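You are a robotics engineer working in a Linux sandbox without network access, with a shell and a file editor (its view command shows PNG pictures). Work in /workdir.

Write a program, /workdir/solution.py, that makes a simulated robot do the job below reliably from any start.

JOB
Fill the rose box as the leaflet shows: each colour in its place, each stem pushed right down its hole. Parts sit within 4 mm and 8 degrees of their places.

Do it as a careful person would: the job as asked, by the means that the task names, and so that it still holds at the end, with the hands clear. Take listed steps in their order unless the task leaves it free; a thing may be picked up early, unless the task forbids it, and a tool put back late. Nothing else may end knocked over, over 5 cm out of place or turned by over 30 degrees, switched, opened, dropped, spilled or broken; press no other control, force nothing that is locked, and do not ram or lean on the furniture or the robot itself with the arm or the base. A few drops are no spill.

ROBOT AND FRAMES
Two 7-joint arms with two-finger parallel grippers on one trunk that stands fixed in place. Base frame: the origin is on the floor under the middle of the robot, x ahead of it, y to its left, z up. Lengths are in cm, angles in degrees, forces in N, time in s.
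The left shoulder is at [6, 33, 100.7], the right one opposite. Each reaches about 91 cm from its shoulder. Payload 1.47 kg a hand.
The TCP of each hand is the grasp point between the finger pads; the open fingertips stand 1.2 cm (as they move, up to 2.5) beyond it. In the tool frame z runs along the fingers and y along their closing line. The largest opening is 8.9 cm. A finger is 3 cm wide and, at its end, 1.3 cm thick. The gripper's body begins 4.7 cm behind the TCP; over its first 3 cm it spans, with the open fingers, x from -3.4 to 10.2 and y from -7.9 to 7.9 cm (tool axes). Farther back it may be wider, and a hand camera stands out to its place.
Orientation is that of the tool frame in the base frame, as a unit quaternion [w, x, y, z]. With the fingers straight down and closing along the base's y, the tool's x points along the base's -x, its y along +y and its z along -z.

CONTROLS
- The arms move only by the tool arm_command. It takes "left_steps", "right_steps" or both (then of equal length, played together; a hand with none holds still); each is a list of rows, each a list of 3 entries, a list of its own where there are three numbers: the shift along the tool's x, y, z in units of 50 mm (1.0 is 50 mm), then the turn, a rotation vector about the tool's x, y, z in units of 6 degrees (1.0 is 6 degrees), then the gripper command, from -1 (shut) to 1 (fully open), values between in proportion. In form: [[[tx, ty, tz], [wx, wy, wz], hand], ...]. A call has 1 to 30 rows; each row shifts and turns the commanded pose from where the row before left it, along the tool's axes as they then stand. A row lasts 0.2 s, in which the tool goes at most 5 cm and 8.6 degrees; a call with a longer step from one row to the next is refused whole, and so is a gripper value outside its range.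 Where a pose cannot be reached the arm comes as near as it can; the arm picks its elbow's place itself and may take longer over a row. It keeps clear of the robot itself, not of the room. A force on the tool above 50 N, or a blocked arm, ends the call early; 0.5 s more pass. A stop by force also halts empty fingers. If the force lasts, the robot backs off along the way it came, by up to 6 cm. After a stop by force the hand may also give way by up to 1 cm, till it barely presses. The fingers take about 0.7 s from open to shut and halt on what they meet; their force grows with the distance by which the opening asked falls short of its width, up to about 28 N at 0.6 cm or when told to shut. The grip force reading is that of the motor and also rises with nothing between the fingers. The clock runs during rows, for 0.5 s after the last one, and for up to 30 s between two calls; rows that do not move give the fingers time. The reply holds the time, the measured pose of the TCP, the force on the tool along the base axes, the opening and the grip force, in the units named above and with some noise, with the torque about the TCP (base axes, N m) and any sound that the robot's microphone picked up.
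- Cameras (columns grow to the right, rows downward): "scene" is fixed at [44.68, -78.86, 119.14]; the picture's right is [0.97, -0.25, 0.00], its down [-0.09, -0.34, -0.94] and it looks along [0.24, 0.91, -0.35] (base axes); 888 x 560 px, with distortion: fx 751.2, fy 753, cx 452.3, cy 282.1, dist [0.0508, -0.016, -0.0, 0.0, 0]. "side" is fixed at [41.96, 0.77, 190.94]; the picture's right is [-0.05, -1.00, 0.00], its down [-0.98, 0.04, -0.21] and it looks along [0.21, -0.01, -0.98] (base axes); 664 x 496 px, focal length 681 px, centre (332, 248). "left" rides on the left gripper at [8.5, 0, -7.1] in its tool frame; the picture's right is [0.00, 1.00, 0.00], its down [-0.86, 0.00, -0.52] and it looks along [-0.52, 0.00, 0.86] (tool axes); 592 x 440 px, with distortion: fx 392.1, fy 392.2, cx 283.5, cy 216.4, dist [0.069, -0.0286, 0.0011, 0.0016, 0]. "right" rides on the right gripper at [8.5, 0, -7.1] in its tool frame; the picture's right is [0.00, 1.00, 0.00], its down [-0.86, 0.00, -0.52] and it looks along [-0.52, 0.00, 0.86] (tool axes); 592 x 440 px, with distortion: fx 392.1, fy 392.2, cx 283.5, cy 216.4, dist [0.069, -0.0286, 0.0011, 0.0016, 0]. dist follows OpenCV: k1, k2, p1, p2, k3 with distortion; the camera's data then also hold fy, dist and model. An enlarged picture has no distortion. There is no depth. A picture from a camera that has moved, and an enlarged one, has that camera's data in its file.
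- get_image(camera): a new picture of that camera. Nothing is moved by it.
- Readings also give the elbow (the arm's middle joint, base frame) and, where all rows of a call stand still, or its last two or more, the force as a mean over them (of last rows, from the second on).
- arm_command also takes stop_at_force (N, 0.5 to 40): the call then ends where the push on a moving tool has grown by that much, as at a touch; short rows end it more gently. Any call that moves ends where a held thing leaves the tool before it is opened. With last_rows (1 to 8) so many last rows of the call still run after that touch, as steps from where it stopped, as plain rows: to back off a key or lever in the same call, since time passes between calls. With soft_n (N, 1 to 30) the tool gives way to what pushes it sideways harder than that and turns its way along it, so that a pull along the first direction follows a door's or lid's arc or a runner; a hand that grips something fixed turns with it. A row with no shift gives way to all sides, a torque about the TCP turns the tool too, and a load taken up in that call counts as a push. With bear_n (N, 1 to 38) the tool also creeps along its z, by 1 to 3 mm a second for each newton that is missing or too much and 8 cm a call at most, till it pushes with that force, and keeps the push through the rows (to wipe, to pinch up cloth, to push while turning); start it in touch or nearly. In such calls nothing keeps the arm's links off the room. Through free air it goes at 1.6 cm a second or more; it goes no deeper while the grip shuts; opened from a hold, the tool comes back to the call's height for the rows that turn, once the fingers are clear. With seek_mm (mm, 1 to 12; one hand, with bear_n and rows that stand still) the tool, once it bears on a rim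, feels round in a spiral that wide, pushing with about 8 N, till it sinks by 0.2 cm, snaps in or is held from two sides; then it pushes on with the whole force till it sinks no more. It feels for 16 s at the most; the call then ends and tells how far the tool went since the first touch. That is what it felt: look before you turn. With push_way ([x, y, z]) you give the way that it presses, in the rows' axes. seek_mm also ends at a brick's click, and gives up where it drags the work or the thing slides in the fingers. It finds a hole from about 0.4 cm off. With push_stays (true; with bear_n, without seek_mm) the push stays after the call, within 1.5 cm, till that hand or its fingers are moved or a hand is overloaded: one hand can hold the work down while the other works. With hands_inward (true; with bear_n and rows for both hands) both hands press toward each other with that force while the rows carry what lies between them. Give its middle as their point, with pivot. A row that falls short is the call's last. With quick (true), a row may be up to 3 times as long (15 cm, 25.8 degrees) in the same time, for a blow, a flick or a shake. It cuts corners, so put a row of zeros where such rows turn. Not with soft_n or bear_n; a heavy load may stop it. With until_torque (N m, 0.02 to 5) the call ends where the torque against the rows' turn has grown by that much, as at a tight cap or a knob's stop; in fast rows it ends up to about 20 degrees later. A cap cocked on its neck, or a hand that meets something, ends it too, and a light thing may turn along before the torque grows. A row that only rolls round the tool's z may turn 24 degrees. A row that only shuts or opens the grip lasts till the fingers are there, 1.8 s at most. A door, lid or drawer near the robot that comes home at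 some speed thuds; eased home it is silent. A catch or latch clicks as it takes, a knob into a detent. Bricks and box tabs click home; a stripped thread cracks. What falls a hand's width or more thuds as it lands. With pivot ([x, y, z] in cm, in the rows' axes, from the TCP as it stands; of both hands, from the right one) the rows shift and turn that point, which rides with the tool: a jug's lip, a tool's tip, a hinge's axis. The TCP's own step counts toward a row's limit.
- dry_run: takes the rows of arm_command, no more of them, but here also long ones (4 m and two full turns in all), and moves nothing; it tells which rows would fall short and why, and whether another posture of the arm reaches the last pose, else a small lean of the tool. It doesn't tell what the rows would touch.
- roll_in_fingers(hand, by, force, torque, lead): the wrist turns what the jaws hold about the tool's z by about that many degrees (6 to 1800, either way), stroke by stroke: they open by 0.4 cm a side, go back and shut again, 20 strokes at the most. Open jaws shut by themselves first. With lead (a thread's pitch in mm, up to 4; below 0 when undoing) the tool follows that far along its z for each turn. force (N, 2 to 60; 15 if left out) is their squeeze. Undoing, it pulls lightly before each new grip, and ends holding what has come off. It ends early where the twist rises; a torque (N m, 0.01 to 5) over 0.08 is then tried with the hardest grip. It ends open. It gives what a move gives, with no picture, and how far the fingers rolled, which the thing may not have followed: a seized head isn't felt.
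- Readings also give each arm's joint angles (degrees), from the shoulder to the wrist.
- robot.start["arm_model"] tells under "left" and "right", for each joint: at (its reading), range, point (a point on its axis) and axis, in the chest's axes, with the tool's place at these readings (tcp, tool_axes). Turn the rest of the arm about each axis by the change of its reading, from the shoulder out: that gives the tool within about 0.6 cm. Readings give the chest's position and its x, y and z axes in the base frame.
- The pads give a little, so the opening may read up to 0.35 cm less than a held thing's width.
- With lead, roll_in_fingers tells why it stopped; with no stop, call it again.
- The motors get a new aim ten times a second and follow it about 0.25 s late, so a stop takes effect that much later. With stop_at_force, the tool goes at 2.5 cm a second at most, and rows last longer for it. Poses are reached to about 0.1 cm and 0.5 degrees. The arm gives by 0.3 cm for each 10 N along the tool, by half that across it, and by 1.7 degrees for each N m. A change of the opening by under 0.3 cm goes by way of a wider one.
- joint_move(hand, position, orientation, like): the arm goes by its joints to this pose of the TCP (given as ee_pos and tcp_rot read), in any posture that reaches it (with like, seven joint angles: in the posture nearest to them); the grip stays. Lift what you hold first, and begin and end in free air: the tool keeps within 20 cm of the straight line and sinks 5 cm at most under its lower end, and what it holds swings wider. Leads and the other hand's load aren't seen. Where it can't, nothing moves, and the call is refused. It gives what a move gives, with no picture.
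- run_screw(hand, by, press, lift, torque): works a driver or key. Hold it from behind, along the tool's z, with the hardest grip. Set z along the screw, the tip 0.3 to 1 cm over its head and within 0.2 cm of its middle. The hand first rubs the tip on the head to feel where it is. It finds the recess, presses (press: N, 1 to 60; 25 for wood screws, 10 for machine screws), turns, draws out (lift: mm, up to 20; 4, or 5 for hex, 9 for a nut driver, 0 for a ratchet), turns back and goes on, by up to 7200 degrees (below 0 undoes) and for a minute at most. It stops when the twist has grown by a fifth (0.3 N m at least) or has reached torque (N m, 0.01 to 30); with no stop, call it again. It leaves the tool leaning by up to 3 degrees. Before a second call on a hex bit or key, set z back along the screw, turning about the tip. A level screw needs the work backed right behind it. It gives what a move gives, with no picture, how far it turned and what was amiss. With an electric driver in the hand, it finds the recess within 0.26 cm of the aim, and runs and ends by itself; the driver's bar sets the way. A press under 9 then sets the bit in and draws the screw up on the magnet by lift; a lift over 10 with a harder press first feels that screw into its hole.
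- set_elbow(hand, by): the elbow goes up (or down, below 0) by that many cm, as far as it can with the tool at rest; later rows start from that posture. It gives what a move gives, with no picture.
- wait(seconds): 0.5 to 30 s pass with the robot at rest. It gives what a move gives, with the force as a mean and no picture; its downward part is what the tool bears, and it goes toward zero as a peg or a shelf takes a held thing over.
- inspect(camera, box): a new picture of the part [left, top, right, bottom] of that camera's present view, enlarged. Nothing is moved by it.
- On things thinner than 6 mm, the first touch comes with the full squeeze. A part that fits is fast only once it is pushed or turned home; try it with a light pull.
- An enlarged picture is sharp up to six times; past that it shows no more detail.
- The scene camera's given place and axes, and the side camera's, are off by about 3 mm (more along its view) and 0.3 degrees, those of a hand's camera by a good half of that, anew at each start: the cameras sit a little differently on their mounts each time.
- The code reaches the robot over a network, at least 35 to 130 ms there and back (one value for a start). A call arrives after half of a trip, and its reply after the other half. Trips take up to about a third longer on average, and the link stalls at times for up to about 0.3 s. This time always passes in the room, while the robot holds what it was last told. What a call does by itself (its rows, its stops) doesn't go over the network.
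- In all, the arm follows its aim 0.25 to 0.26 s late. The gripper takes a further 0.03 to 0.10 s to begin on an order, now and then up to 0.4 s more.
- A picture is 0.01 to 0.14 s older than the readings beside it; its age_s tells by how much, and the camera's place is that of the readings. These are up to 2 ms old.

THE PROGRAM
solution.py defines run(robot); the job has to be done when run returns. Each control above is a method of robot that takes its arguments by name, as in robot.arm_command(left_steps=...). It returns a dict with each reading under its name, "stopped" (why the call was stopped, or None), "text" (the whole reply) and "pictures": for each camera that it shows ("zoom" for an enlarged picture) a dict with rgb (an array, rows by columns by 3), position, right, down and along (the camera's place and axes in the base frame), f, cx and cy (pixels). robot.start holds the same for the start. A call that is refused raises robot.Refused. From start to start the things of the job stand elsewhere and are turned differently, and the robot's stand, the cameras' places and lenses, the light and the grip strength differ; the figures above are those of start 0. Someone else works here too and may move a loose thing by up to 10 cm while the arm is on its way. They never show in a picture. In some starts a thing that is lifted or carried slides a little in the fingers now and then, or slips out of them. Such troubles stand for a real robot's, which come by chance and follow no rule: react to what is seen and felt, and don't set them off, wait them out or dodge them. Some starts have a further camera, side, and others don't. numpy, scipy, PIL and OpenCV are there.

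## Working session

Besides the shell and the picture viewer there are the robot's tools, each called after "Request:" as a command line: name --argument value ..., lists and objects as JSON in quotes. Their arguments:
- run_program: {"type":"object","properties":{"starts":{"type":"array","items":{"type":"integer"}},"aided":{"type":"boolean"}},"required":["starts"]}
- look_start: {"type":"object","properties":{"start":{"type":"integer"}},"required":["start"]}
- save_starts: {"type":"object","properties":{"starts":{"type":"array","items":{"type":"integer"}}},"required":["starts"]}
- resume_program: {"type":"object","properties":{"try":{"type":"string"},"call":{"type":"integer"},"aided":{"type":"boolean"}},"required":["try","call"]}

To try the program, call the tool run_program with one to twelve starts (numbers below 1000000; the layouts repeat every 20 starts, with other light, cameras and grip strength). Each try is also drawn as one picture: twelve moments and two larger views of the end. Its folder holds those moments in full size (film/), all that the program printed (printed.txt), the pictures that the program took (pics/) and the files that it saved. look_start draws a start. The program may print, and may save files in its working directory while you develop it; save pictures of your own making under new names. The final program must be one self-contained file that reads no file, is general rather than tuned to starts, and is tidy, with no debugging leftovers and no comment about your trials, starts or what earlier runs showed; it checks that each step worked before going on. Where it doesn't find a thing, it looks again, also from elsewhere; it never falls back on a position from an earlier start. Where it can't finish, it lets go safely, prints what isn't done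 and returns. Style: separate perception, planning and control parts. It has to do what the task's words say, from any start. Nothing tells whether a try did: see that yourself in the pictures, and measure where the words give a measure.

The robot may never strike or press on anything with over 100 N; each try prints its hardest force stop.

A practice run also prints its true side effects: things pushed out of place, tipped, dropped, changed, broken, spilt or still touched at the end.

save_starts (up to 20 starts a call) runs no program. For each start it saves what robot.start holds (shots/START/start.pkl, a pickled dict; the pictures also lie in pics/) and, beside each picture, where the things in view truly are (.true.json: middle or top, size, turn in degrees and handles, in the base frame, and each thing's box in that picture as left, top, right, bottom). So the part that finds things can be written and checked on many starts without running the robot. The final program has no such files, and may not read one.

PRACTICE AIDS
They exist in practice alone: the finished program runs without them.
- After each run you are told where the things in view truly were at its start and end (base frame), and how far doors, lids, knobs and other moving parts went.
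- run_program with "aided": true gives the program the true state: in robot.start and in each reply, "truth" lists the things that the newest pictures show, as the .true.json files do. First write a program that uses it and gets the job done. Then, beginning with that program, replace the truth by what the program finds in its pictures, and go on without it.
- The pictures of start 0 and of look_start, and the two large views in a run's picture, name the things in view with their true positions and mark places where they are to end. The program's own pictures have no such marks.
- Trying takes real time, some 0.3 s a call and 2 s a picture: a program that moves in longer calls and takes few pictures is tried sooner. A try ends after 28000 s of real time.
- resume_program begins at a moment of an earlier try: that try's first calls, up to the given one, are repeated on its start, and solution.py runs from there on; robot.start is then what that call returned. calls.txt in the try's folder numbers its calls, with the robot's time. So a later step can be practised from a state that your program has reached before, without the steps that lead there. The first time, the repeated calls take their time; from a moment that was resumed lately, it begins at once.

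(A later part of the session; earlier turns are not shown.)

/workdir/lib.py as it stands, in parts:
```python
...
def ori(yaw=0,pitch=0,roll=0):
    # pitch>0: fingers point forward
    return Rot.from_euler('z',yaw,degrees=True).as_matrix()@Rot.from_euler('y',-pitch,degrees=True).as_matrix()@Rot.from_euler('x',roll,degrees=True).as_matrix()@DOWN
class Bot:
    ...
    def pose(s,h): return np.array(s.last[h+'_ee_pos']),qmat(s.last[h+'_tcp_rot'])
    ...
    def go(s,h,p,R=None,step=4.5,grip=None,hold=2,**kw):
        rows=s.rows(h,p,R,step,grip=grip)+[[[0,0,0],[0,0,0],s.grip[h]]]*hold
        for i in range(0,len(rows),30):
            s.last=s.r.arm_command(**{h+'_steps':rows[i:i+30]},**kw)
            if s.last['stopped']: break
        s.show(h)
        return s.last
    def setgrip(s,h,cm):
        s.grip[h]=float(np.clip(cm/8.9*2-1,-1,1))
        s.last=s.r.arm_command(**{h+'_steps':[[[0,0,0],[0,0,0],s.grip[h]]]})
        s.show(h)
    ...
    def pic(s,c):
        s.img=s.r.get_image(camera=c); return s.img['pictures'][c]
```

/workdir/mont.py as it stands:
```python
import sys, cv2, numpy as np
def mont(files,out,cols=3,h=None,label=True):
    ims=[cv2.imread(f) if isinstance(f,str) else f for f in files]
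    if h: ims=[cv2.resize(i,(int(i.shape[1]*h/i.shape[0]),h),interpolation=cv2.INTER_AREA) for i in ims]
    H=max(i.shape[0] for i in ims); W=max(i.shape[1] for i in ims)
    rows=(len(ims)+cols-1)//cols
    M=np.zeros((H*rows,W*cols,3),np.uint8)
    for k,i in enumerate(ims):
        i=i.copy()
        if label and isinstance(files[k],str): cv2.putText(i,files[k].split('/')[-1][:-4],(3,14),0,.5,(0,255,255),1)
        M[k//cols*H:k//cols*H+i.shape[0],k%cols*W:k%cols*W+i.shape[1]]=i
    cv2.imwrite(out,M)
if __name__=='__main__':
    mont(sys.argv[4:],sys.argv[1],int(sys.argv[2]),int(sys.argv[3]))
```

View /workdir/pics/m.jpg

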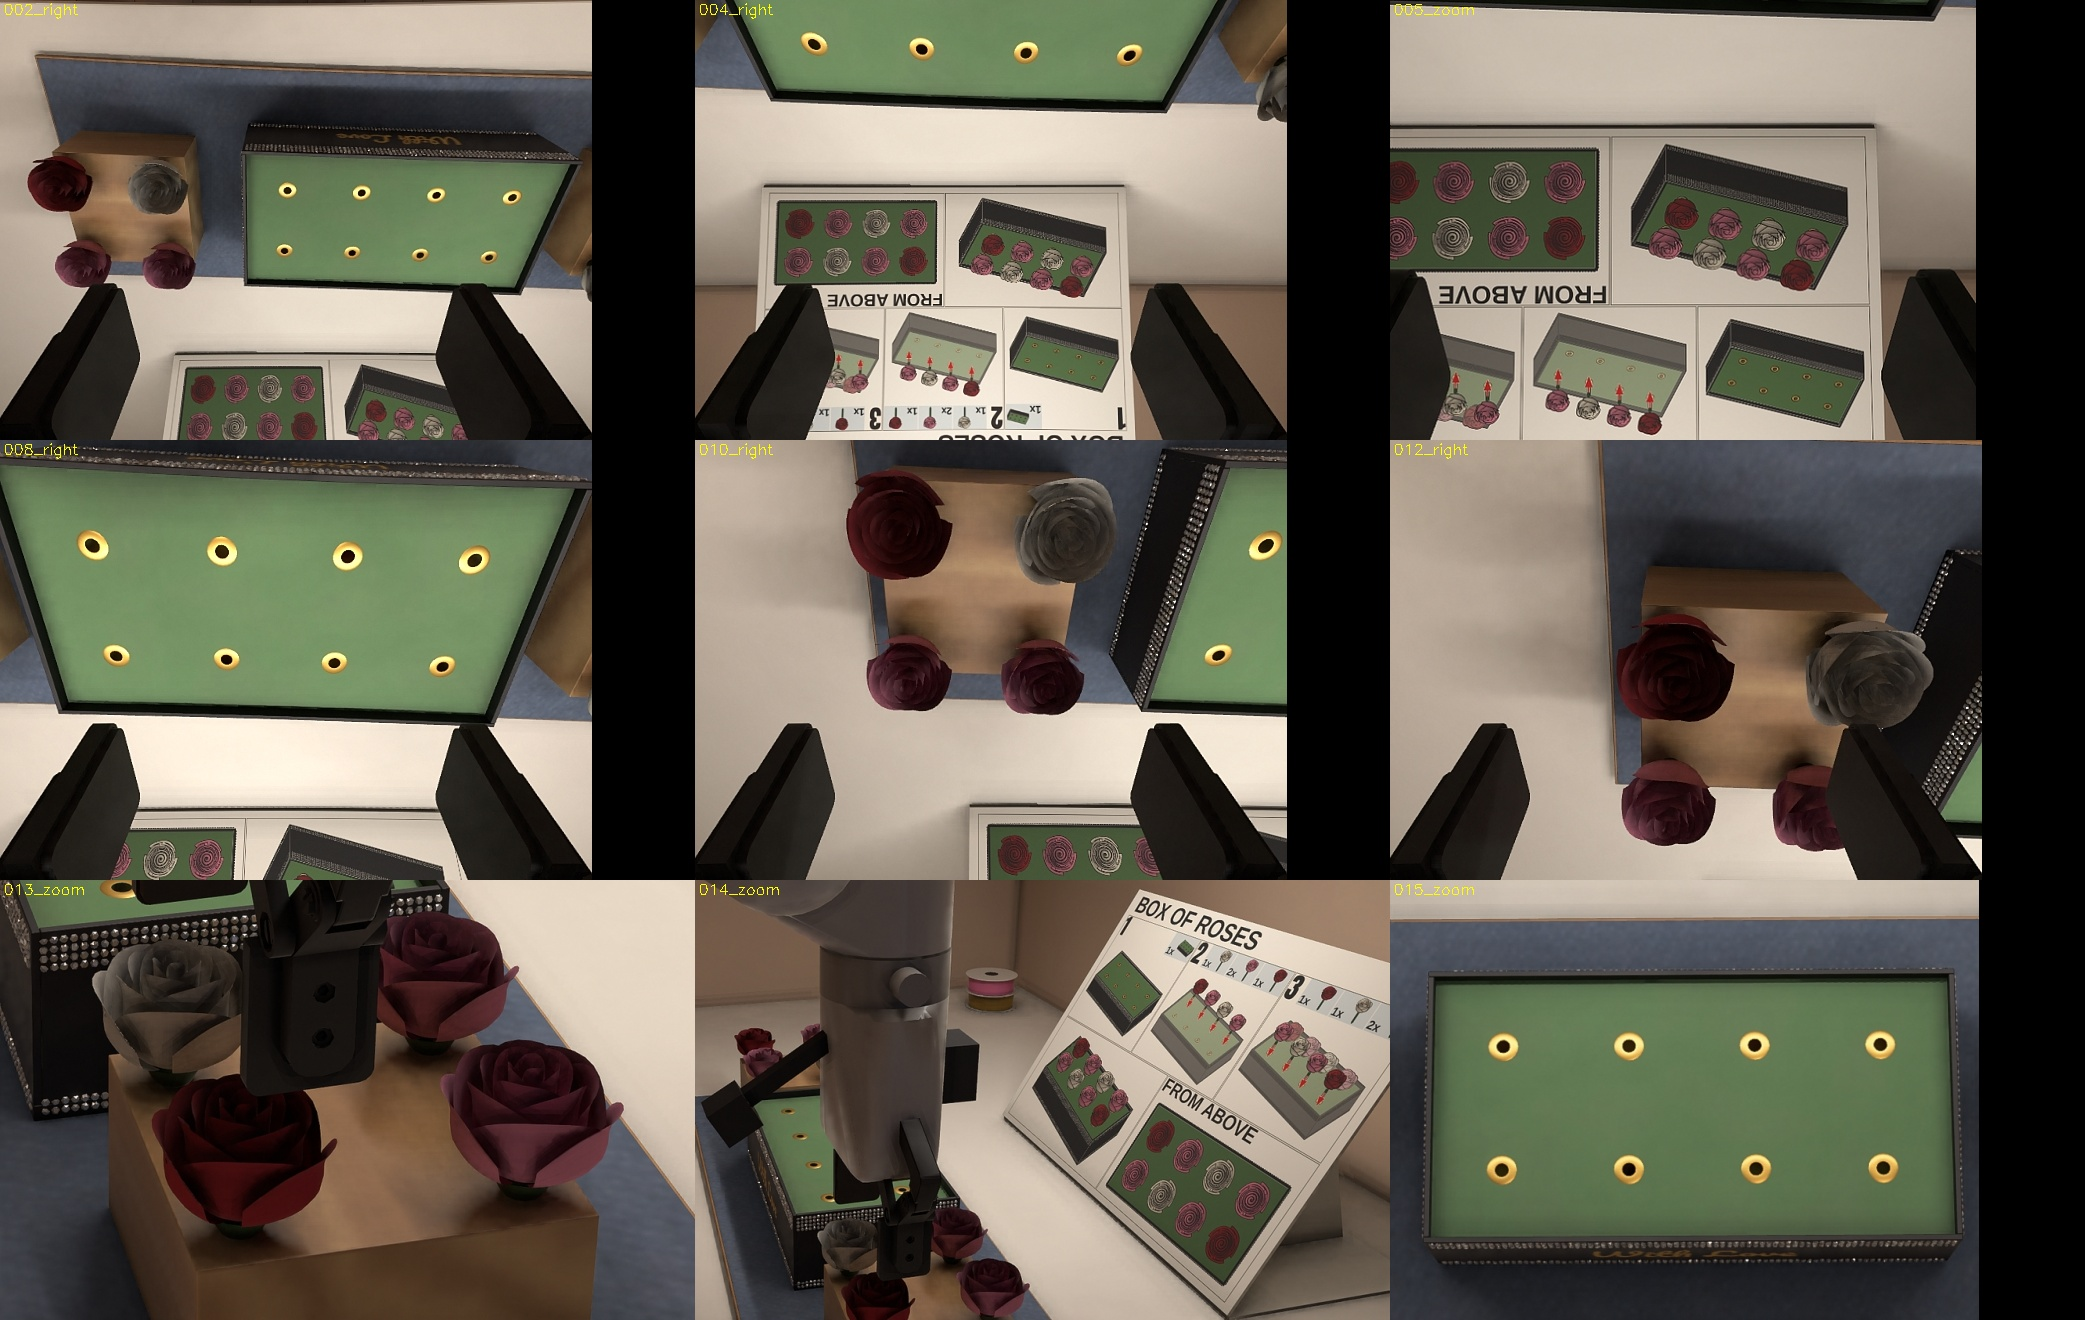

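```bash
cd /workdir; cat > geo.py <<'E'
import numpy as np, cv2, json
def load(f):
    p=json.load(open(f[:-4]+'.json')); p={k:(np.array(v) if isinstance(v,list) else v) for k,v in p.items()}
    p['rgb']=cv2.imread(f)[:,:,::-1].copy(); return p
def KD(p): return np.array([[p['f'],0,p['cx']],[0,p.get('fy',p['f']),p['cy']],[0,0,1]],float), np.array(p.get('dist',np.zeros(5)),float)
def RM(p):
    R=np.array([p['right'],p['down'],p['along']]); u,s,v=np.linalg.svd(R); return u@v
def rays(p,uv):
    K,D=KD(p); n=cv2.undistortPoints(np.array(uv,float).reshape(-1,1,2),K,D).reshape(-1,2)
    d=np.c_[n,np.ones(len(n))]@RM(p); return d/np.linalg.norm(d,axis=1)[:,None]
def proj(p,X):
    K,D=KD(p); c=(np.array(X,float).reshape(-1,3)-p['position'])@RM(p).T
    return cv2.projectPoints(c,np.zeros(3),np.zeros(3),K,D)[0].reshape(-1,2)
def onz(p,uv,z):
    d=rays(p,uv); return p['position']+d*((z-p['position'][2])/d[:,2])[:,None]
def tri(os,ds):
    A=sum(np.eye(3)-np.outer(d,d) for d in ds); b=sum((np.eye(3)-np.outer(d,d))@o for o,d in zip(os,ds))
    X=np.linalg.solve(A,b); return X,[np.linalg.norm(np.cross(X-o,d)) for o,d in zip(os,ds)]
def rings(p):
    f=p['rgb'].astype(float); r,g,b=f[...,0],f[...,1],f[...,2]
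    green=((g>1.12*r)&(g>1.2*b)&(g>60)).astype(np.uint8)
    n,lab,st,ce=cv2.connectedComponentsWithStats(1-green,connectivity=4)
    out=[]
    for i in range(1,n):
        if 25<st[i,4]<6000 and (r[lab==i]>180).mean()>.25:
            m=(lab==i); 
            dk=m&(g<70)
            if dk.sum()==0: continue
            ys,xs=np.nonzero(dk)
            out.append((ce[i],np.array([xs.mean(),ys.mean()]),st[i,4],dk.sum()))
    return out
E
python3 - <<'E'
from geo import *
np.set_printoptions(precision=2,suppress=True)
P=[load(f'runs/003_start0/pics/{n}.png') for n in ['002_right','004_right','008_right','010_right','015_zoom']]
H={}
for k,p in enumerate(P):
    for c,d,a,ad in rings(p):
        X=onz(p,[c],80.8)[0]
        if abs(X[0]-66.6)>6 or abs(X[1])>12: continue
        key=(int(X[0]>66.6),int((X[1]+12.6)//6.2))
        dist=np.linalg.norm(X-p['position'])
        H.setdefault(key,[]).append((p['position'],rays(p,[c])[0],rays(p,[d])[0]))
        if k in(2,4): print(k,key,X,onz(p,[d],80.8)[0],'dia',2*np.sqrt(np.array([a,ad])/np.pi)/p['f']*dist)
for k in sorted(H):
    X,e=tri([h[0] for h in H[k][:-1]],[h[1] for h in H[k][:-1]]); X2,e2=tri([h[0] for h in H[k][:-1]],[h[2] for h in H[k][:-1]])
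    print(k,X,np.array(e),X2)
p=P[1]
im=cv2.imread('runs/003_start0/film.png'); print(im.shape)
E
```

```text
2 (0, 0) [62.93 -9.72 80.8 ] [62.94 -9.74 80.8 ] dia [1.92 0.79]
2 (0, 1) [63.17 -3.25 80.8 ] [63.19 -3.24 80.8 ] dia [1.71 0.71]
2 (0, 2) [63.42  3.22 80.8 ] [63.43  3.23 80.8 ] dia [1.71 0.71]
2 (0, 3) [63.66  9.68 80.8 ] [63.68  9.69 80.8 ] dia [1.89 0.78]
2 (1, 0) [69.4  -9.98 80.8 ] [ 69.43 -10.    80.8 ] dia [1.69 0.7 ]
2 (1, 1) [69.65 -3.5  80.8 ] [69.66 -3.51 80.8 ] dia [1.55 0.62]
2 (1, 2) [69.88  2.97 80.8 ] [69.9   2.97 80.8 ] dia [1.52 0.63]
2 (1, 3) [70.11  9.42 80.8 ] [70.13  9.43 80.8 ] dia [1.67 0.68]
4 (1, 0) [ 69.06 -10.07  80.8 ] [ 69.07 -10.09  80.8 ] dia [1.61 0.62]
4 (1, 1) [69.31 -3.69 80.8 ] [69.32 -3.69 80.8 ] dia [1.6  0.62]
4 (1, 2) [69.56  2.7  80.8 ] [69.56  2.7  80.8 ] dia [1.59 0.62]
4 (1, 3) [69.82  9.08 80.8 ] [69.82  9.09 80.8 ] dia [1.61 0.62]
4 (0, 0) [62.67 -9.82 80.8 ] [62.67 -9.83 80.8 ] dia [1.61 0.66]
4 (0, 1) [62.93 -3.44 80.8 ] [62.93 -3.44 80.8 ] dia [1.59 0.65]
4 (0, 3) [63.43  9.34 80.8 ] [63.43  9.35 80.8 ] dia [1.62 0.65]
4 (0, 2) [63.18  2.95 80.8 ] [63.18  2.95 80.8 ] dia [1.59 0.65]
(0, 0) [62.88 -9.64 81.01] [0.02 0.02 0.01] [62.88 -9.65 81.03]
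(0, 1) [63.15 -3.24 80.92] [0.02 0.02] [63.18 -3.24 80.91]
(0, 2) [63.42  3.19 80.87] [0.03 0.03] [63.42  3.2  80.88]
(0, 3) [63.67  9.63 80.84] [0.03 0.03] [63.66  9.6  80.91]
(1, 0) [69.27 -9.88 81.02] [0.03 0.01 0.01 0.01] [69.29 -9.89 81.04]
(1, 1) [69.59 -3.49 80.92] [0.02 0.01 0.02] [69.6  -3.49 80.93]
(1, 2) [69.9   2.96 80.81] [0.02 0.01 0.03] [69.91  2.96 80.83]
(1, 3) [70.18  9.43 80.75] [0.03 0.   0.03] [70.18  9.43 80.77]
(1000, 1280, 3)
```

View /workdir/runs/003_start0/film.png

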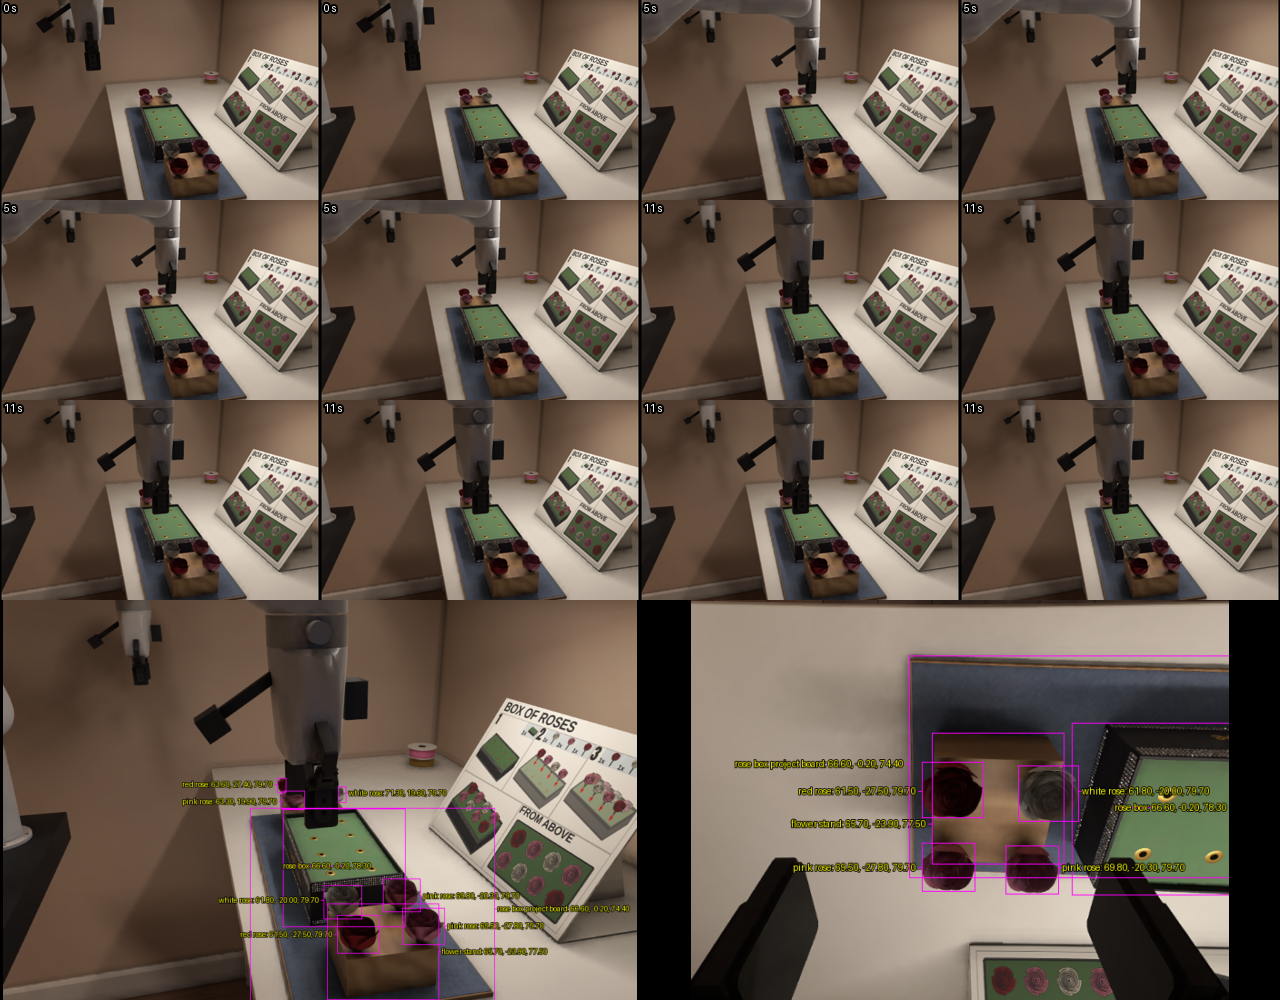

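```bash
cd /workdir; cat >> lib.py <<'E'
def zoom(b,cam,X,r):
    p=b.r.start['pictures'][cam] if cam in('scene','side') else b.pic(cam)
    R=np.array([p['right'],p['down'],p['along']]); c=R@(np.array(X)-p['position'])
    u,v=p['cx']+p['f']*c[0]/c[2],p['cy']+p['f']*c[1]/c[2]; h=p['f']*r/c[2]
    H,W=p['rgb'].shape[:2]
    return b.r.inspect(camera=cam,box=[int(max(0,u-h*1.3)),int(max(0,v-h)),int(min(W,u+h*1.3)),int(min(H,v+h))])
def truth(b,name='rose'):
    t=b.r.get_image(camera='side').get('truth',[])
    return [x for x in t if x['name'].endswith(name)]
def tnear(b,X):
    t=truth(b); 
    if not t: print('no truth'); return
    x=min(t,key=lambda x:np.linalg.norm(np.array(x['centre'])-X)); print('   truth',x); return x
E
cat > explore2.py <<'E'
def run(robot):
    b=Bot(robot); h='right'
    R=ori(-47,0)
    P=np.array([69.5,-27.8,0]); Hh=np.array([69.37,-9.93,0]); Z=np.array([0,0,1.])
    b.go(h,P+92*Z,R,grip=6/8.9*2-1); print(b.last['text'])
    b.go(h,P+92*Z,R)
    b.pic(h)
    for z in [85.5,85,84.5,84,83.5]:
        b.go(h,P+z*Z,R,step=1.5)
        b.setgrip(h,0)
        zoom(b,'scene',P+83*Z,5)
        tnear(b,P+80*Z)
        if z>83.6: b.setgrip(h,5.6)
    b.pic(h)
    for z in [84,85,87,89,92]:
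        b.go(h,P+z*Z,R,step=1)
    tnear(b,P+88*Z)
    b.pic(h)
    zoom(b,'scene',P+88*Z,6)
    b.go(h,Hh+91*Z,R,step=3)
    b.go(h,Hh+90*Z,R,step=3)
    b.pic(h)
    tnear(b,Hh+86*Z)
    zoom(b,'scene',Hh+85*Z,6)
    for z in np.arange(89.5,83,-.5):
        r=b.go(h,Hh+z*Z,R,step=.25,stop_at_force=15)
        if r['stopped']: print(r['text']); break
    tnear(b,Hh+80*Z)
    zoom(b,'scene',Hh+83*Z,6)
    b.setgrip(h,5.6)
    tnear(b,Hh+80*Z)
    b.go(h,Hh+92*Z,R,step=2)
    b.pic(h)
    zoom(b,'scene',Hh+83*Z,6)
    zoom(b,'scene',P+81*Z,6)
E
cat lib.py explore2.py > solution.py
```

```text
(no output)
```

Request:
run_program --starts '[0]' --aided true

```text
start 0: the program ran to its end; ended at 47 s after 56 calls; force stops 0; side effects: none; picture: runs/004_start0/film.png
truly, at the start (base frame, cm): rose box middle [66.6, -0.2, 78.3], turned -92.0 degrees; red rose middle [61.5, -27.5, 79.7], turned -92.0 degrees; pink rose middle [63.3, 19.9, 79.7], turned -92.0 degrees; white rose middle [71.3, 19.6, 79.7], turned -92.0 degrees; pink rose middle [69.8, -20.3, 79.7], turned -92.0 degrees; pink rose middle [71.6, 27.1, 79.7], turned -92.0 degrees; white rose middle [61.8, -20.0, 79.7], turned -92.0 degrees; pink rose middle [69.5, -27.8, 79.7], turned -92.0 degrees; red rose middle [63.6, 27.4, 79.7], turned -92.0 degrees; flower stand middle [65.7, -23.9, 77.5], turned -92.0 degrees; rose box project board middle [66.6, -0.2, 74.4], turned -92.0 degrees
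truly, at the end (base frame, cm): rose box middle [67.6, -2.7, 78.3], turned -92.0 degrees; red rose middle [61.6, -27.5, 79.7], turned -92.0 degrees; pink rose middle [63.4, 19.9, 79.7], turned -92.0 degrees; white rose middle [71.3, 19.6, 79.7], turned -92.0 degrees; pink rose middle [69.8, -20.3, 79.7], turned 8.0 degrees; pink rose middle [71.6, 27.1, 79.7], turned -92.0 degrees; white rose middle [61.8, -20.0, 79.7], turned -92.0 degrees; pink rose middle [71.5, -12.2, 82.8], turned -133.0 degrees; red rose middle [63.6, 27.4, 79.7], turned -92.0 degrees; rose box project board middle [66.6, -0.2, 74.4], turned -92.0 degrees; flower stand middle [65.7, -23.9, 77.5], turned -92.0 degrees; rose box leaflet middle [101.0, -3.8, 87.3], turned -90.0 degrees; flower stand middle [67.5, 23.5, 77.5], turned -92.0 degrees
01, 0.399, 0.917, 0.0] F [-0.1, 0.8, 0.3] M [0.0, 0.01, 0.03] op 4.43 27.7 stop None []
right t 35.6 [69.46, -10.0, 89.09] [-0.003, 0.4, 0.917, -0.001] F [0.4, 0.8, -0.3] M [0.0, 0.01, 0.0] op 4.43 27.6 stop None []
right t 37.2 [69.45, -9.91, 88.39] [0.002, 0.4, 0.917, -0.001] F [-0.1, 0.4, 0.7] M [0.0, -0.03, 0.02] op 4.43 27.8 stop None []
right t 38.5 [69.34, -9.82, 88.31] [-0.001, 0.395, 0.918, -0.001] F [-0.4, -0.3, 4.2] M [-0.09, -0.04, -0.02] op 4.43 27.8 stop None []
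right t 40.3 [69.28, -9.62, 88.09] [0.001, 0.399, 0.917, 0.0] F [-5.0, 2.8, 12.2] M [-0.19, 0.12, -0.14] op 4.43 27.9 stop None []
right t 42.2 [69.39, -9.19, 87.56] [0.002, 0.395, 0.919, 0.011] F [-7.3, 8.1, 16.7] M [-0.08, -0.03, -0.05] op 4.43 27.4 stop None []
right t 43.8 [69.49, -9.85, 86.71] [0.002, 0.399, 0.917, 0.0] F [-0.1, -0.8, -0.7] M [0.05, 0.02, 0.0] op 4.43 27.1 stop stopped in row 5 (right hand): the force on the tool changed by as much as was asked; the commanded pose now lies on the row's line, as far along as the tool got []
clock: 43.8
left_ee_pos: [34.82, 60.82, 101.6]
left_tcp_rot: [0.0, 0.0, 1.0, 0.0]
left_ft_force: [-0.3, 0.3, 0.5]
left_moment: [0.0, -0.02, 0.0]
left_opening: 8.87
left_finger_force: 0.0
left_joint angles: [-34.8, -15.0, -8.3, 124.3, -2.3, 70.6, 138.0]
left_elbow: [3.65, 32.34, 130.11]
right_ee_pos: [69.49, -9.85, 86.71]
right_tcp_rot: [0.002, 0.399, 0.917, 0.0]
right_ft_force: [-0.1, -0.8, -0.7]
right_moment: [0.05, 0.02, 0.0]
right_opening: 4.43
right_finger_force: 27.1
right_joint angles: [37.3, 51.4, -30.5, 62.8, 24.6, 71.6, -124.1]
right_elbow: [28.16, -19.38, 115.67]
right joints allow a turn about the tool's z of: [310.0, -60.0]
chest position: [0.02, -0.01, 100.71]
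chest axes: [[1.0, 0.0, -0.0001], [0.0, 1.0, 0.0001], [0.0001, -0.0001, 1.0]]
stopped in row 5 (right hand): the force on the tool changed by as much as was asked; the commanded pose now lies on the row's line, as far along as the tool got
   truth {'name': 'pink rose', 'centre': [71.4, -12.1, 85.0], 'size': [4.5, 4.5, 9.0], 'yaw': -109.0, 'tilt': 56, 'foot_top_z': [79.9, 90.2]}
right t 44.9 [69.45, -9.84, 86.85] [-0.002, 0.402, 0.916, -0.005] F [0.1, 0.7, 0.3] M [-0.01, -0.01, -0.03] op 5.56 0.0 stop None []
   truth {'name': 'pink rose', 'centre': [71.5, -12.2, 82.8], 'size': [4.5, 4.5, 9.0], 'yaw': -133.0, 'tilt': 83, 'foot_top_z': [79.2, 86.4]}
right t 46.5 [69.35, -9.83, 92.07] [-0.001, 0.399, 0.917, 0.0] F [0.0, 0.3, 0.3] M [0.01, -0.02, -0.02] op 5.56 0.0 stop None []
```

```bash
cd /workdir; grep -E "^right t|truth" runs/004_start0/printed.txt | cut -c1-170 | sed 's/stop None \[\]//'; python3 mont.py pics/m.jpg 4 360 $(ls runs/004_start0/pics/*.png | grep -v -E "000_|side")
```

```text
right t 2.6 [69.91, -27.84, 92.28] [-0.001, 0.398, 0.917, 0.0] F [-0.6, -1.1, -1.0] M [0.02, -0.01, 0.03] op 6.0 0.0 
right t 3.8 [69.4, -27.81, 91.88] [-0.001, 0.398, 0.917, 0.0] F [0.4, -0.6, 0.3] M [0.0, 0.02, 0.0] op 6.0 0.0 
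right t 5.8 [69.26, -27.66, 85.36] [0.002, 0.402, 0.916, 0.001] F [0.1, -0.2, 0.7] M [0.01, -0.02, -0.01] op 6.0 0.0 
right t 7.2 [69.25, -27.67, 85.39] [0.003, 0.402, 0.916, 0.001] F [-0.5, -0.4, 2.6] M [0.02, -0.06, -0.02] op 4.5 27.8 
   truth {'name': 'pink rose', 'centre': [69.5, -27.9, 79.7], 'size': [4.5, 4.5, 9.0], 'yaw': -92.0, 'tilt': 0, 'foot_top_z': [75.2, 84.2]}
right t 8.3 [69.23, -27.66, 85.3] [0.003, 0.402, 0.916, 0.001] F [-0.1, -0.1, 0.3] M [-0.05, 0.02, -0.02] op 5.57 0.1 
right t 9.4 [69.45, -27.84, 85.12] [-0.001, 0.398, 0.917, 0.002] F [0.3, 0.1, 0.0] M [0.0, -0.02, 0.01] op 5.57 0.0 
right t 10.9 [69.45, -27.83, 85.13] [-0.001, 0.398, 0.917, 0.002] F [-0.5, 0.8, 0.5] M [0.01, 0.01, 0.01] op 4.47 27.9 
   truth {'name': 'pink rose', 'centre': [69.5, -27.9, 79.7], 'size': [4.5, 4.5, 9.0], 'yaw': -92.0, 'tilt': 0, 'foot_top_z': [75.2, 84.2]}
right t 12.0 [69.45, -27.83, 85.13] [-0.001, 0.398, 0.917, 0.002] F [0.3, -0.3, 0.1] M [-0.04, 0.01, -0.03] op 5.6 0.0 
right t 13.1 [69.54, -27.73, 84.37] [-0.001, 0.398, 0.917, -0.004] F [0.6, -0.8, -0.4] M [0.01, -0.03, -0.04] op 5.6 0.1 
right t 14.6 [69.54, -27.73, 84.38] [-0.001, 0.398, 0.917, -0.004] F [0.3, 0.1, -1.3] M [0.0, -0.04, -0.02] op 4.46 27.7 
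   truth {'name': 'pink rose', 'centre': [69.5, -27.8, 79.7], 'size': [4.5, 4.5, 9.0], 'yaw': -92.0, 'tilt': 1, 'foot_top_z': [75.1, 84.3]}
right t 15.7 [69.54, -27.73, 84.38] [-0.001, 0.398, 0.917, -0.004] F [0.0, 0.1, -0.1] M [-0.02, -0.02, -0.01] op 5.6 0.1 
right t 16.8 [69.5, -27.93, 83.99] [-0.001, 0.398, 0.917, 0.001] F [-0.1, 0.0, 0.2] M [-0.01, 0.0, 0.01] op 5.6 0.1 
right t 18.3 [69.49, -27.94, 83.98] [0.003, 0.398, 0.917, 0.002] F [-0.6, 0.3, 0.0] M [-0.01, 0.03, 0.02] op 4.43 27.5 
   truth {'name': 'pink rose', 'centre': [69.5, -27.9, 79.7], 'size': [4.5, 4.5, 9.0], 'yaw': -92.0, 'tilt': 0, 'foot_top_z': [75.2, 84.2]}
right t 19.4 [69.49, -27.93, 83.98] [0.003, 0.398, 0.917, 0.002] F [-0.4, 0.2, -1.2] M [0.01, 0.0, -0.01] op 5.57 0.0 
right t 20.6 [69.42, -27.79, 83.39] [-0.002, 0.398, 0.917, 0.001] F [0.7, -0.3, -0.1] M [-0.01, 0.01, 0.02] op 5.57 0.1 
right t 22.1 [69.42, -27.79, 83.4] [-0.002, 0.398, 0.917, 0.001] F [-0.6, 0.2, -0.1] M [0.02, 0.02, 0.01] op 4.43 27.4 
   truth {'name': 'pink rose', 'centre': [69.5, -27.9, 79.7], 'size': [4.5, 4.5, 9.0], 'yaw': -92.0, 'tilt': 0, 'foot_top_z': [75.2, 84.2]}
right t 23.4 [69.52, -27.75, 84.13] [-0.002, 0.399, 0.917, -0.003] F [0.2, -0.3, 0.2] M [-0.03, -0.01, 0.01] op 4.43 28.2 
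right t 24.6 [69.44, -27.86, 85.04] [0.002, 0.399, 0.917, 0.002] F [0.1, 0.5, 0.7] M [0.01, 0.01, 0.04] op 4.43 27.0 
right t 25.9 [69.56, -27.83, 86.94] [0.002, 0.399, 0.917, 0.002] F [0.6, 0.2, -0.9] M [-0.01, 0.0, 0.03] op 4.43 28.0 
right t 27.5 [69.73, -27.82, 89.09] [-0.001, 0.399, 0.917, -0.003] F [0.0, 0.4, -0.5] M [0.01, 0.02, -0.02] op 4.43 26.8 
right t 29.0 [69.45, -27.75, 91.98] [-0.002, 0.399, 0.917, 0.001] F [0.7, -0.2, -1.1] M [-0.02, -0.01, 0.02] op 4.43 27.7 
   truth {'name': 'pink rose', 'centre': [69.5, -27.8, 88.3], 'size': [4.5, 4.5, 9.0], 'yaw': -92.0, 'tilt': 1, 'foot_top_z': [83.7, 92.8]}
right t 31.4 [69.13, -9.68, 91.01] [0.001, 0.399, 0.917, 0.0] F [0.1, 0.0, 0.0] M [0.01, 0.03, -0.02] op 4.43 28.1 
right t 32.5 [69.4, -10.03, 90.03] [0.001, 0.399, 0.917, 0.0] F [-0.2, 0.2, 0.7] M [-0.01, 0.01, -0.02] op 4.43 27.9 
   truth {'name': 'pink rose', 'centre': [70.6, -11.3, 86.7], 'size': [4.5, 4.5, 9.0], 'yaw': -96.0, 'tilt': 26, 'foot_top_z': [81.3, 92.2]}
right t 34.3 [69.34, -10.05, 89.4] [0.001, 0.399, 0.917, 0.0] F [-0.1, 0.8, 0.3] M [0.0, 0.01, 0.03] op 4.43 27.7 
right t 35.6 [69.46, -10.0, 89.09] [-0.003, 0.4, 0.917, -0.001] F [0.4, 0.8, -0.3] M [0.0, 0.01, 0.0] op 4.43 27.6 
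right t 37.2 [69.45, -9.91, 88.39] [0.002, 0.4, 0.917, -0.001] F [-0.1, 0.4, 0.7] M [0.0, -0.03, 0.02] op 4.43 27.8 
right t 38.5 [69.34, -9.82, 88.31] [-0.001, 0.395, 0.918, -0.001] F [-0.4, -0.3, 4.2] M [-0.09, -0.04, -0.02] op 4.43 27.8 
right t 40.3 [69.28, -9.62, 88.09] [0.001, 0.399, 0.917, 0.0] F [-5.0, 2.8, 12.2] M [-0.19, 0.12, -0.14] op 4.43 27.9 
right t 42.2 [69.39, -9.19, 87.56] [0.002, 0.395, 0.919, 0.011] F [-7.3, 8.1, 16.7] M [-0.08, -0.03, -0.05] op 4.43 27.4 
right t 43.8 [69.49, -9.85, 86.71] [0.002, 0.399, 0.917, 0.0] F [-0.1, -0.8, -0.7] M [0.05, 0.02, 0.0] op 4.43 27.1 stop stopped in row 5 (right hand): the force on the t
   truth {'name': 'pink rose', 'centre': [71.4, -12.1, 85.0], 'size': [4.5, 4.5, 9.0], 'yaw': -109.0, 'tilt': 56, 'foot_top_z': [79.9, 90.2]}
right t 44.9 [69.45, -9.84, 86.85] [-0.002, 0.402, 0.916, -0.005] F [0.1, 0.7, 0.3] M [-0.01, -0.01, -0.03] op 5.56 0.0 
   truth {'name': 'pink rose', 'centre': [71.5, -12.2, 82.8], 'size': [4.5, 4.5, 9.0], 'yaw': -133.0, 'tilt': 83, 'foot_top_z': [79.2, 86.4]}
right t 46.5 [69.35, -9.83, 92.07] [-0.001, 0.399, 0.917, 0.0] F [0.0, 0.3, 0.3] M [0.01, -0.02, -0.02] op 5.56 0.0 
```

View /workdir/pics/m.jpg

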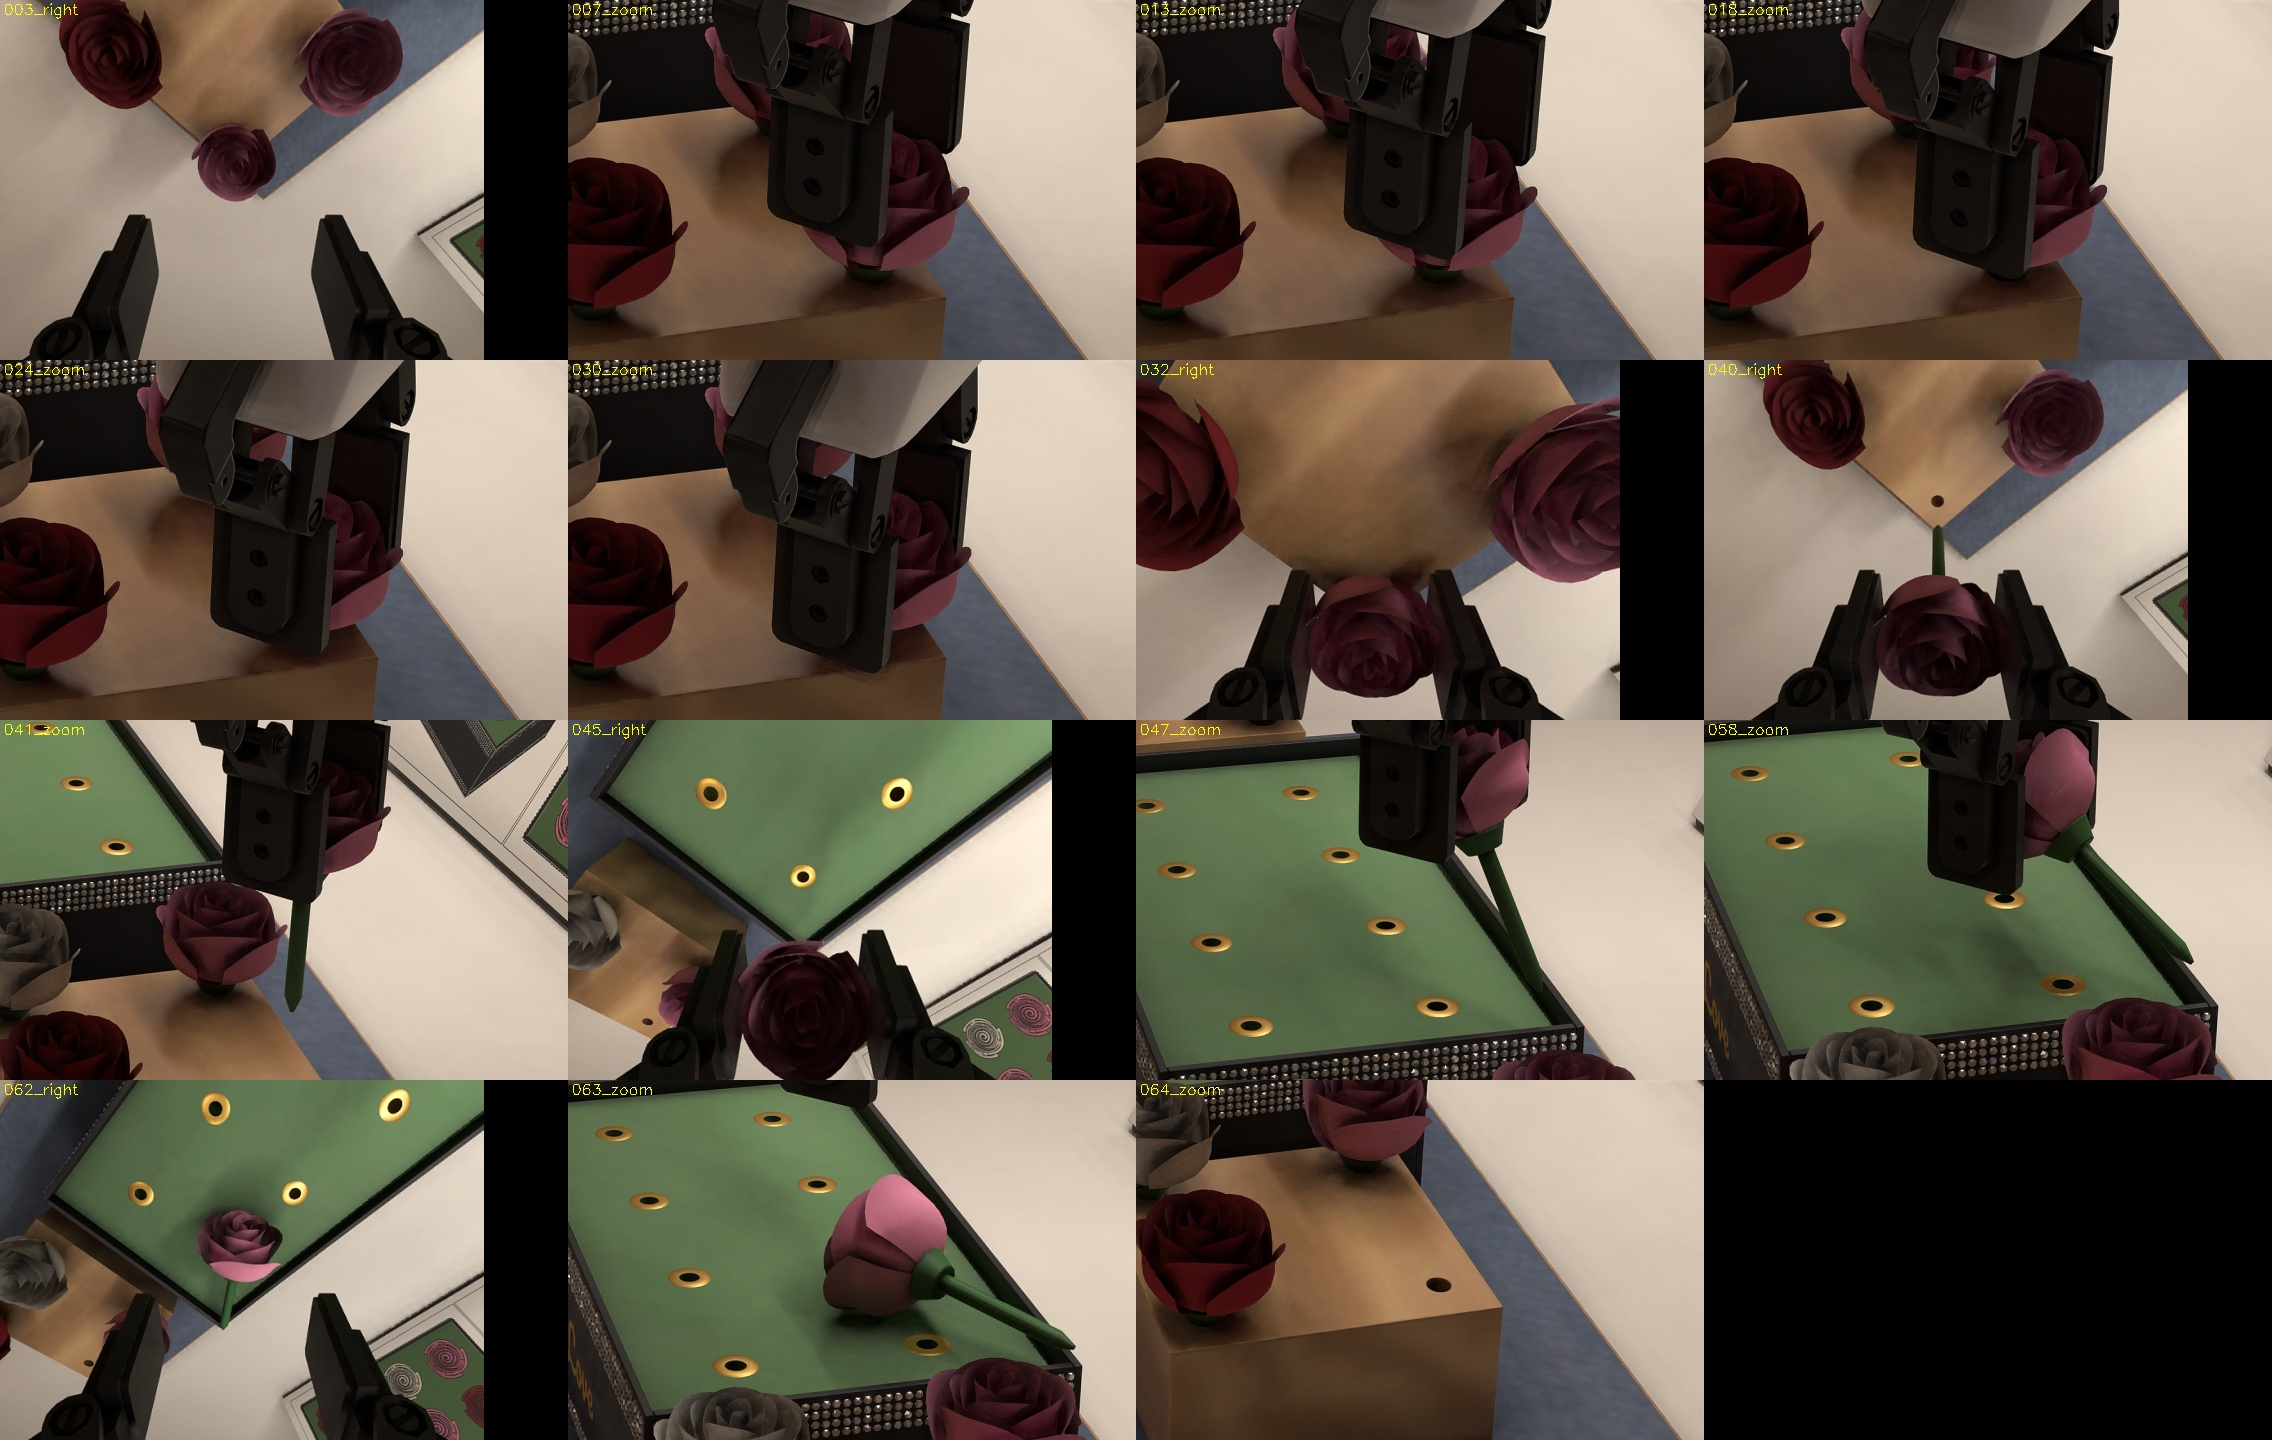

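```bash
cd /workdir; cat > explore3.py <<'E'
def run(robot):
    b=Bot(robot)
    cmd={}
    def mv(h,p,R,step=4.,hold=2,**kw):
        p=np.array(p,float)
        rows=b.rows(h,p,R,step,p0=cmd[h][0],R0=cmd[h][1])+[[[0,0,0],[0,0,0],b.grip[h]]]*hold
        b.last=robot.arm_command(**{h+'_steps':rows},**kw); cmd[h]=(p,R); err(h)
    def err(h):
        p,R=b.pose(h)
        print(h,b.last['clock'],'cmd',cmd[h][0],'err',np.round(p-cmd[h][0],2),np.round(np.degrees(Rot.from_matrix(R@cmd[h][1].T).as_rotvec()),2),b.last[h+'_joint angles'],b.last['stopped'])
    for h,s in (('right',1),('left',-1)):
        R=ori(45*s,15); q=Rot.from_matrix(R).as_quat()[[3,0,1,2]]
        p=np.array([48,-33*s,104.])
        b.last=robot.joint_move(hand=h,position=p.tolist(),orientation=q.tolist(),like=[10,0,-10,90,0,70,135])
        cmd[h]=(p,R); err(h)
        if s==1: print(b.last['text'])
    for h,s in (('right',1),('left',-1)):
        R=ori(45*s,15)
        mv(h,cmd[h][0],R,hold=0); mv(h,cmd[h][0],R,hold=3)
        for p,Ri in [([62,-24*s,100],R),([60,-8*s,102],R),([58,-4*s,100],ori(35*s,0)),([66,-4*s,98],ori(90*s,0)),([66,0,98],ori(120*s,0)),([62,-6*s,96],ori(60*s,25)),([66,-3*s,94],R),([73.7,-3.2*s,96],R),([73.7,-3.2*s,90],R),([73.7,-3.2*s,89.5],R),([73.7,-3.2*s,89],R),([73.5,-3.2*s,89],R),([73.7,-3.2*s,89],R),([73.7,-3.2*s,96],R)]:
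            mv(h,p,Ri)
            if p[2]>89.7: b.pic(h)
            if p[0]==60:
                b.last=robot.wait(seconds=1); err(h); b.pic(h)
        print(robot.dry_run(**{h+'_steps':b.rows(h,[85,-3.2*s,96],R,step=1,p0=cmd[h][0],R0=R)})['text'])
        mv(h,[48,-33*s,104.],R)
E
cat lib.py explore3.py > solution.py
```

```text
(no output)
```

Request:
run_program --starts '[0]'

```text
start 0: the program ran to its end; ended at 67 s after 62 calls; force stops 0; side effects: none; picture: runs/005_start0/film.png
truly, at the start (base frame, cm): rose box middle [66.6, -0.2, 78.3], turned -92.0 degrees; red rose middle [61.5, -27.5, 79.7], turned -92.0 degrees; pink rose middle [63.3, 19.9, 79.7], turned -92.0 degrees; white rose middle [71.3, 19.6, 79.7], turned -92.0 degrees; pink rose middle [69.8, -20.3, 79.7], turned -92.0 degrees; pink rose middle [71.6, 27.1, 79.7], turned -92.0 degrees; white rose middle [61.8, -20.0, 79.7], turned -92.0 degrees; pink rose middle [69.5, -27.8, 79.7], turned -92.0 degrees; red rose middle [63.6, 27.4, 79.7], turned -92.0 degrees; flower stand middle [65.7, -23.9, 77.5], turned -92.0 degrees; rose box project board middle [66.6, -0.2, 74.4], turned -92.0 degrees
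truly, at the end (base frame, cm): rose box middle [66.6, -0.2, 78.3], turned -92.0 degrees; red rose middle [61.5, -27.5, 79.7], turned -92.0 degrees; pink rose middle [63.3, 19.9, 79.7], turned -92.0 degrees; white rose middle [71.3, 19.6, 79.7], turned -92.0 degrees; pink rose middle [69.8, -20.3, 79.7], turned -92.0 degrees; pink rose middle [71.6, 27.1, 79.7], turned -92.0 degrees; white rose middle [61.8, -20.0, 79.7], turned -92.0 degrees; pink rose middle [69.5, -27.8, 79.7], turned -92.0 degrees; red rose middle [63.6, 27.4, 79.7], turned -92.0 degrees; flower stand middle [65.7, -23.9, 77.5], turned -92.0 degrees; flower stand middle [67.5, 23.5, 77.5], turned -92.0 degrees
md [ 48. -33. 104.] err [-0.27 -0.44  0.02] [ 0.01 -0.04  0.06] [-1.9, -19.7, -3.9, 127.8, 11.5, 62.7, 124.7] None
left 38.1 cmd [ 48.  33. 104.] err [-0.02  0.01  0.03] [ 0.06 -0.08  0.16] [-21.7, -19.9, 13.9, 127.2, 18.5, 64.0, 119.9] None
left 39.5 cmd [ 48.  33. 104.] err [-0.02  0.02  0.03] [ 0.06 -0.08  0.16] [-21.7, -19.9, 13.9, 127.2, 18.5, 64.1, 119.9] None
left 41.4 cmd [ 62.  24. 100.] err [ 0.08 -0.1   0.24] [ 0.06 -0.08  0.16] [-15.5, 9.7, 23.2, 104.0, 6.4, 55.3, 138.9] None
left 43.4 cmd [ 60.   8. 102.] err [ 0.07 -0.2   0.03] [ 0.06 -0.08  0.16] [-1.1, 13.8, 27.3, 97.1, -1.5, 56.5, 160.5] None
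left 45.1 cmd [ 60.   8. 102.] err [ 0.07 -0.18  0.03] [ 0.06 -0.08  0.16] [-1.1, 13.8, 27.3, 97.1, -1.5, 56.5, 160.5] None
left 46.7 cmd [ 58.   4. 100.] err [ 0.  -0.1 -0.1] [ 0.07 -0.14 -0.17] [25.5, 24.4, 4.9, 79.5, -2.1, 76.1, 175.4] None
left 49.1 cmd [66.  4. 98.] err [ 0.11 -0.07  0.02] [-0.    0.16 -0.  ] [20.6, 45.5, 11.0, 49.4, -7.8, 85.9, 118.9] None
left 50.9 cmd [66.  0. 98.] err [ 0.01 -0.14 -0.03] [-0.1  -0.06  0.  ] [25.0, 56.6, 13.9, 29.9, -11.6, 94.1, 91.9] None
left 53.7 cmd [62.  6. 96.] err [-0.13  0.04 -0.03] [-0.16  0.13 -0.06] [9.3, 16.8, 13.9, 104.7, 17.6, 40.4, 130.2] None
left 55.3 cmd [66.  3. 94.] err [ 0.14 -0.04 -0.1 ] [ 0.09 -0.09 -0.05] [20.8, 30.8, 5.7, 84.1, 2.6, 51.1, 158.9] None
left 56.7 cmd [73.7  3.2 96. ] err [-0.29  0.04 -0.02] [ 0.09 -0.09 -0.05] [19.9, 48.2, 4.5, 51.9, 2.4, 66.1, 156.7] None
left 58.1 cmd [73.7  3.2 90. ] err [-0.29 -0.02 -0.18] [ 0.09 -0.09 -0.05] [18.4, 49.0, 7.0, 60.7, 0.5, 56.6, 157.0] None
left 59.4 cmd [73.7  3.2 89.5] err [-0.18 -0.09 -0.19] [ 0.09 -0.09 -0.05] [18.4, 49.6, 6.9, 60.6, 0.5, 56.1, 157.0] None
left 60.5 cmd [73.7  3.2 89. ] err [-0.15 -0.09 -0.16] [ 0.09 -0.09 -0.05] [18.4, 49.9, 6.9, 60.9, 0.5, 55.6, 156.9] None
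left 61.7 cmd [73.5  3.2 89. ] err [-0.15 -0.02 -0.14] [ 0.09 -0.09 -0.05] [18.4, 49.2, 6.9, 61.9, 0.6, 55.1, 156.9] None
left 62.8 cmd [73.7  3.2 89. ] err [-0.13  0.01 -0.13] [ 0.09 -0.09 -0.05] [18.4, 49.9, 6.9, 60.8, 0.6, 55.6, 156.8] None
left 64.2 cmd [73.7  3.2 96. ] err [-0.1   0.13  0.04] [ 0.09 -0.09 -0.05] [19.0, 48.6, 6.3, 51.2, 1.0, 66.4, 157.2] None
left hand would fall short: row 3, 4, 5, 6, 7, 8, 9, 10, 11, 12 (row 3: the arm is stretched; short by 0.7 cm and 0.0 degrees; no clear posture reaches the last pose from here)
left 67.4 cmd [ 48.  33. 104.] err [-0.26 -0.08  0.03] [ 0.09 -0.09 -0.05] [-0.9, -19.9, -4.0, 128.0, 11.3, 62.4, 125.6] None
```

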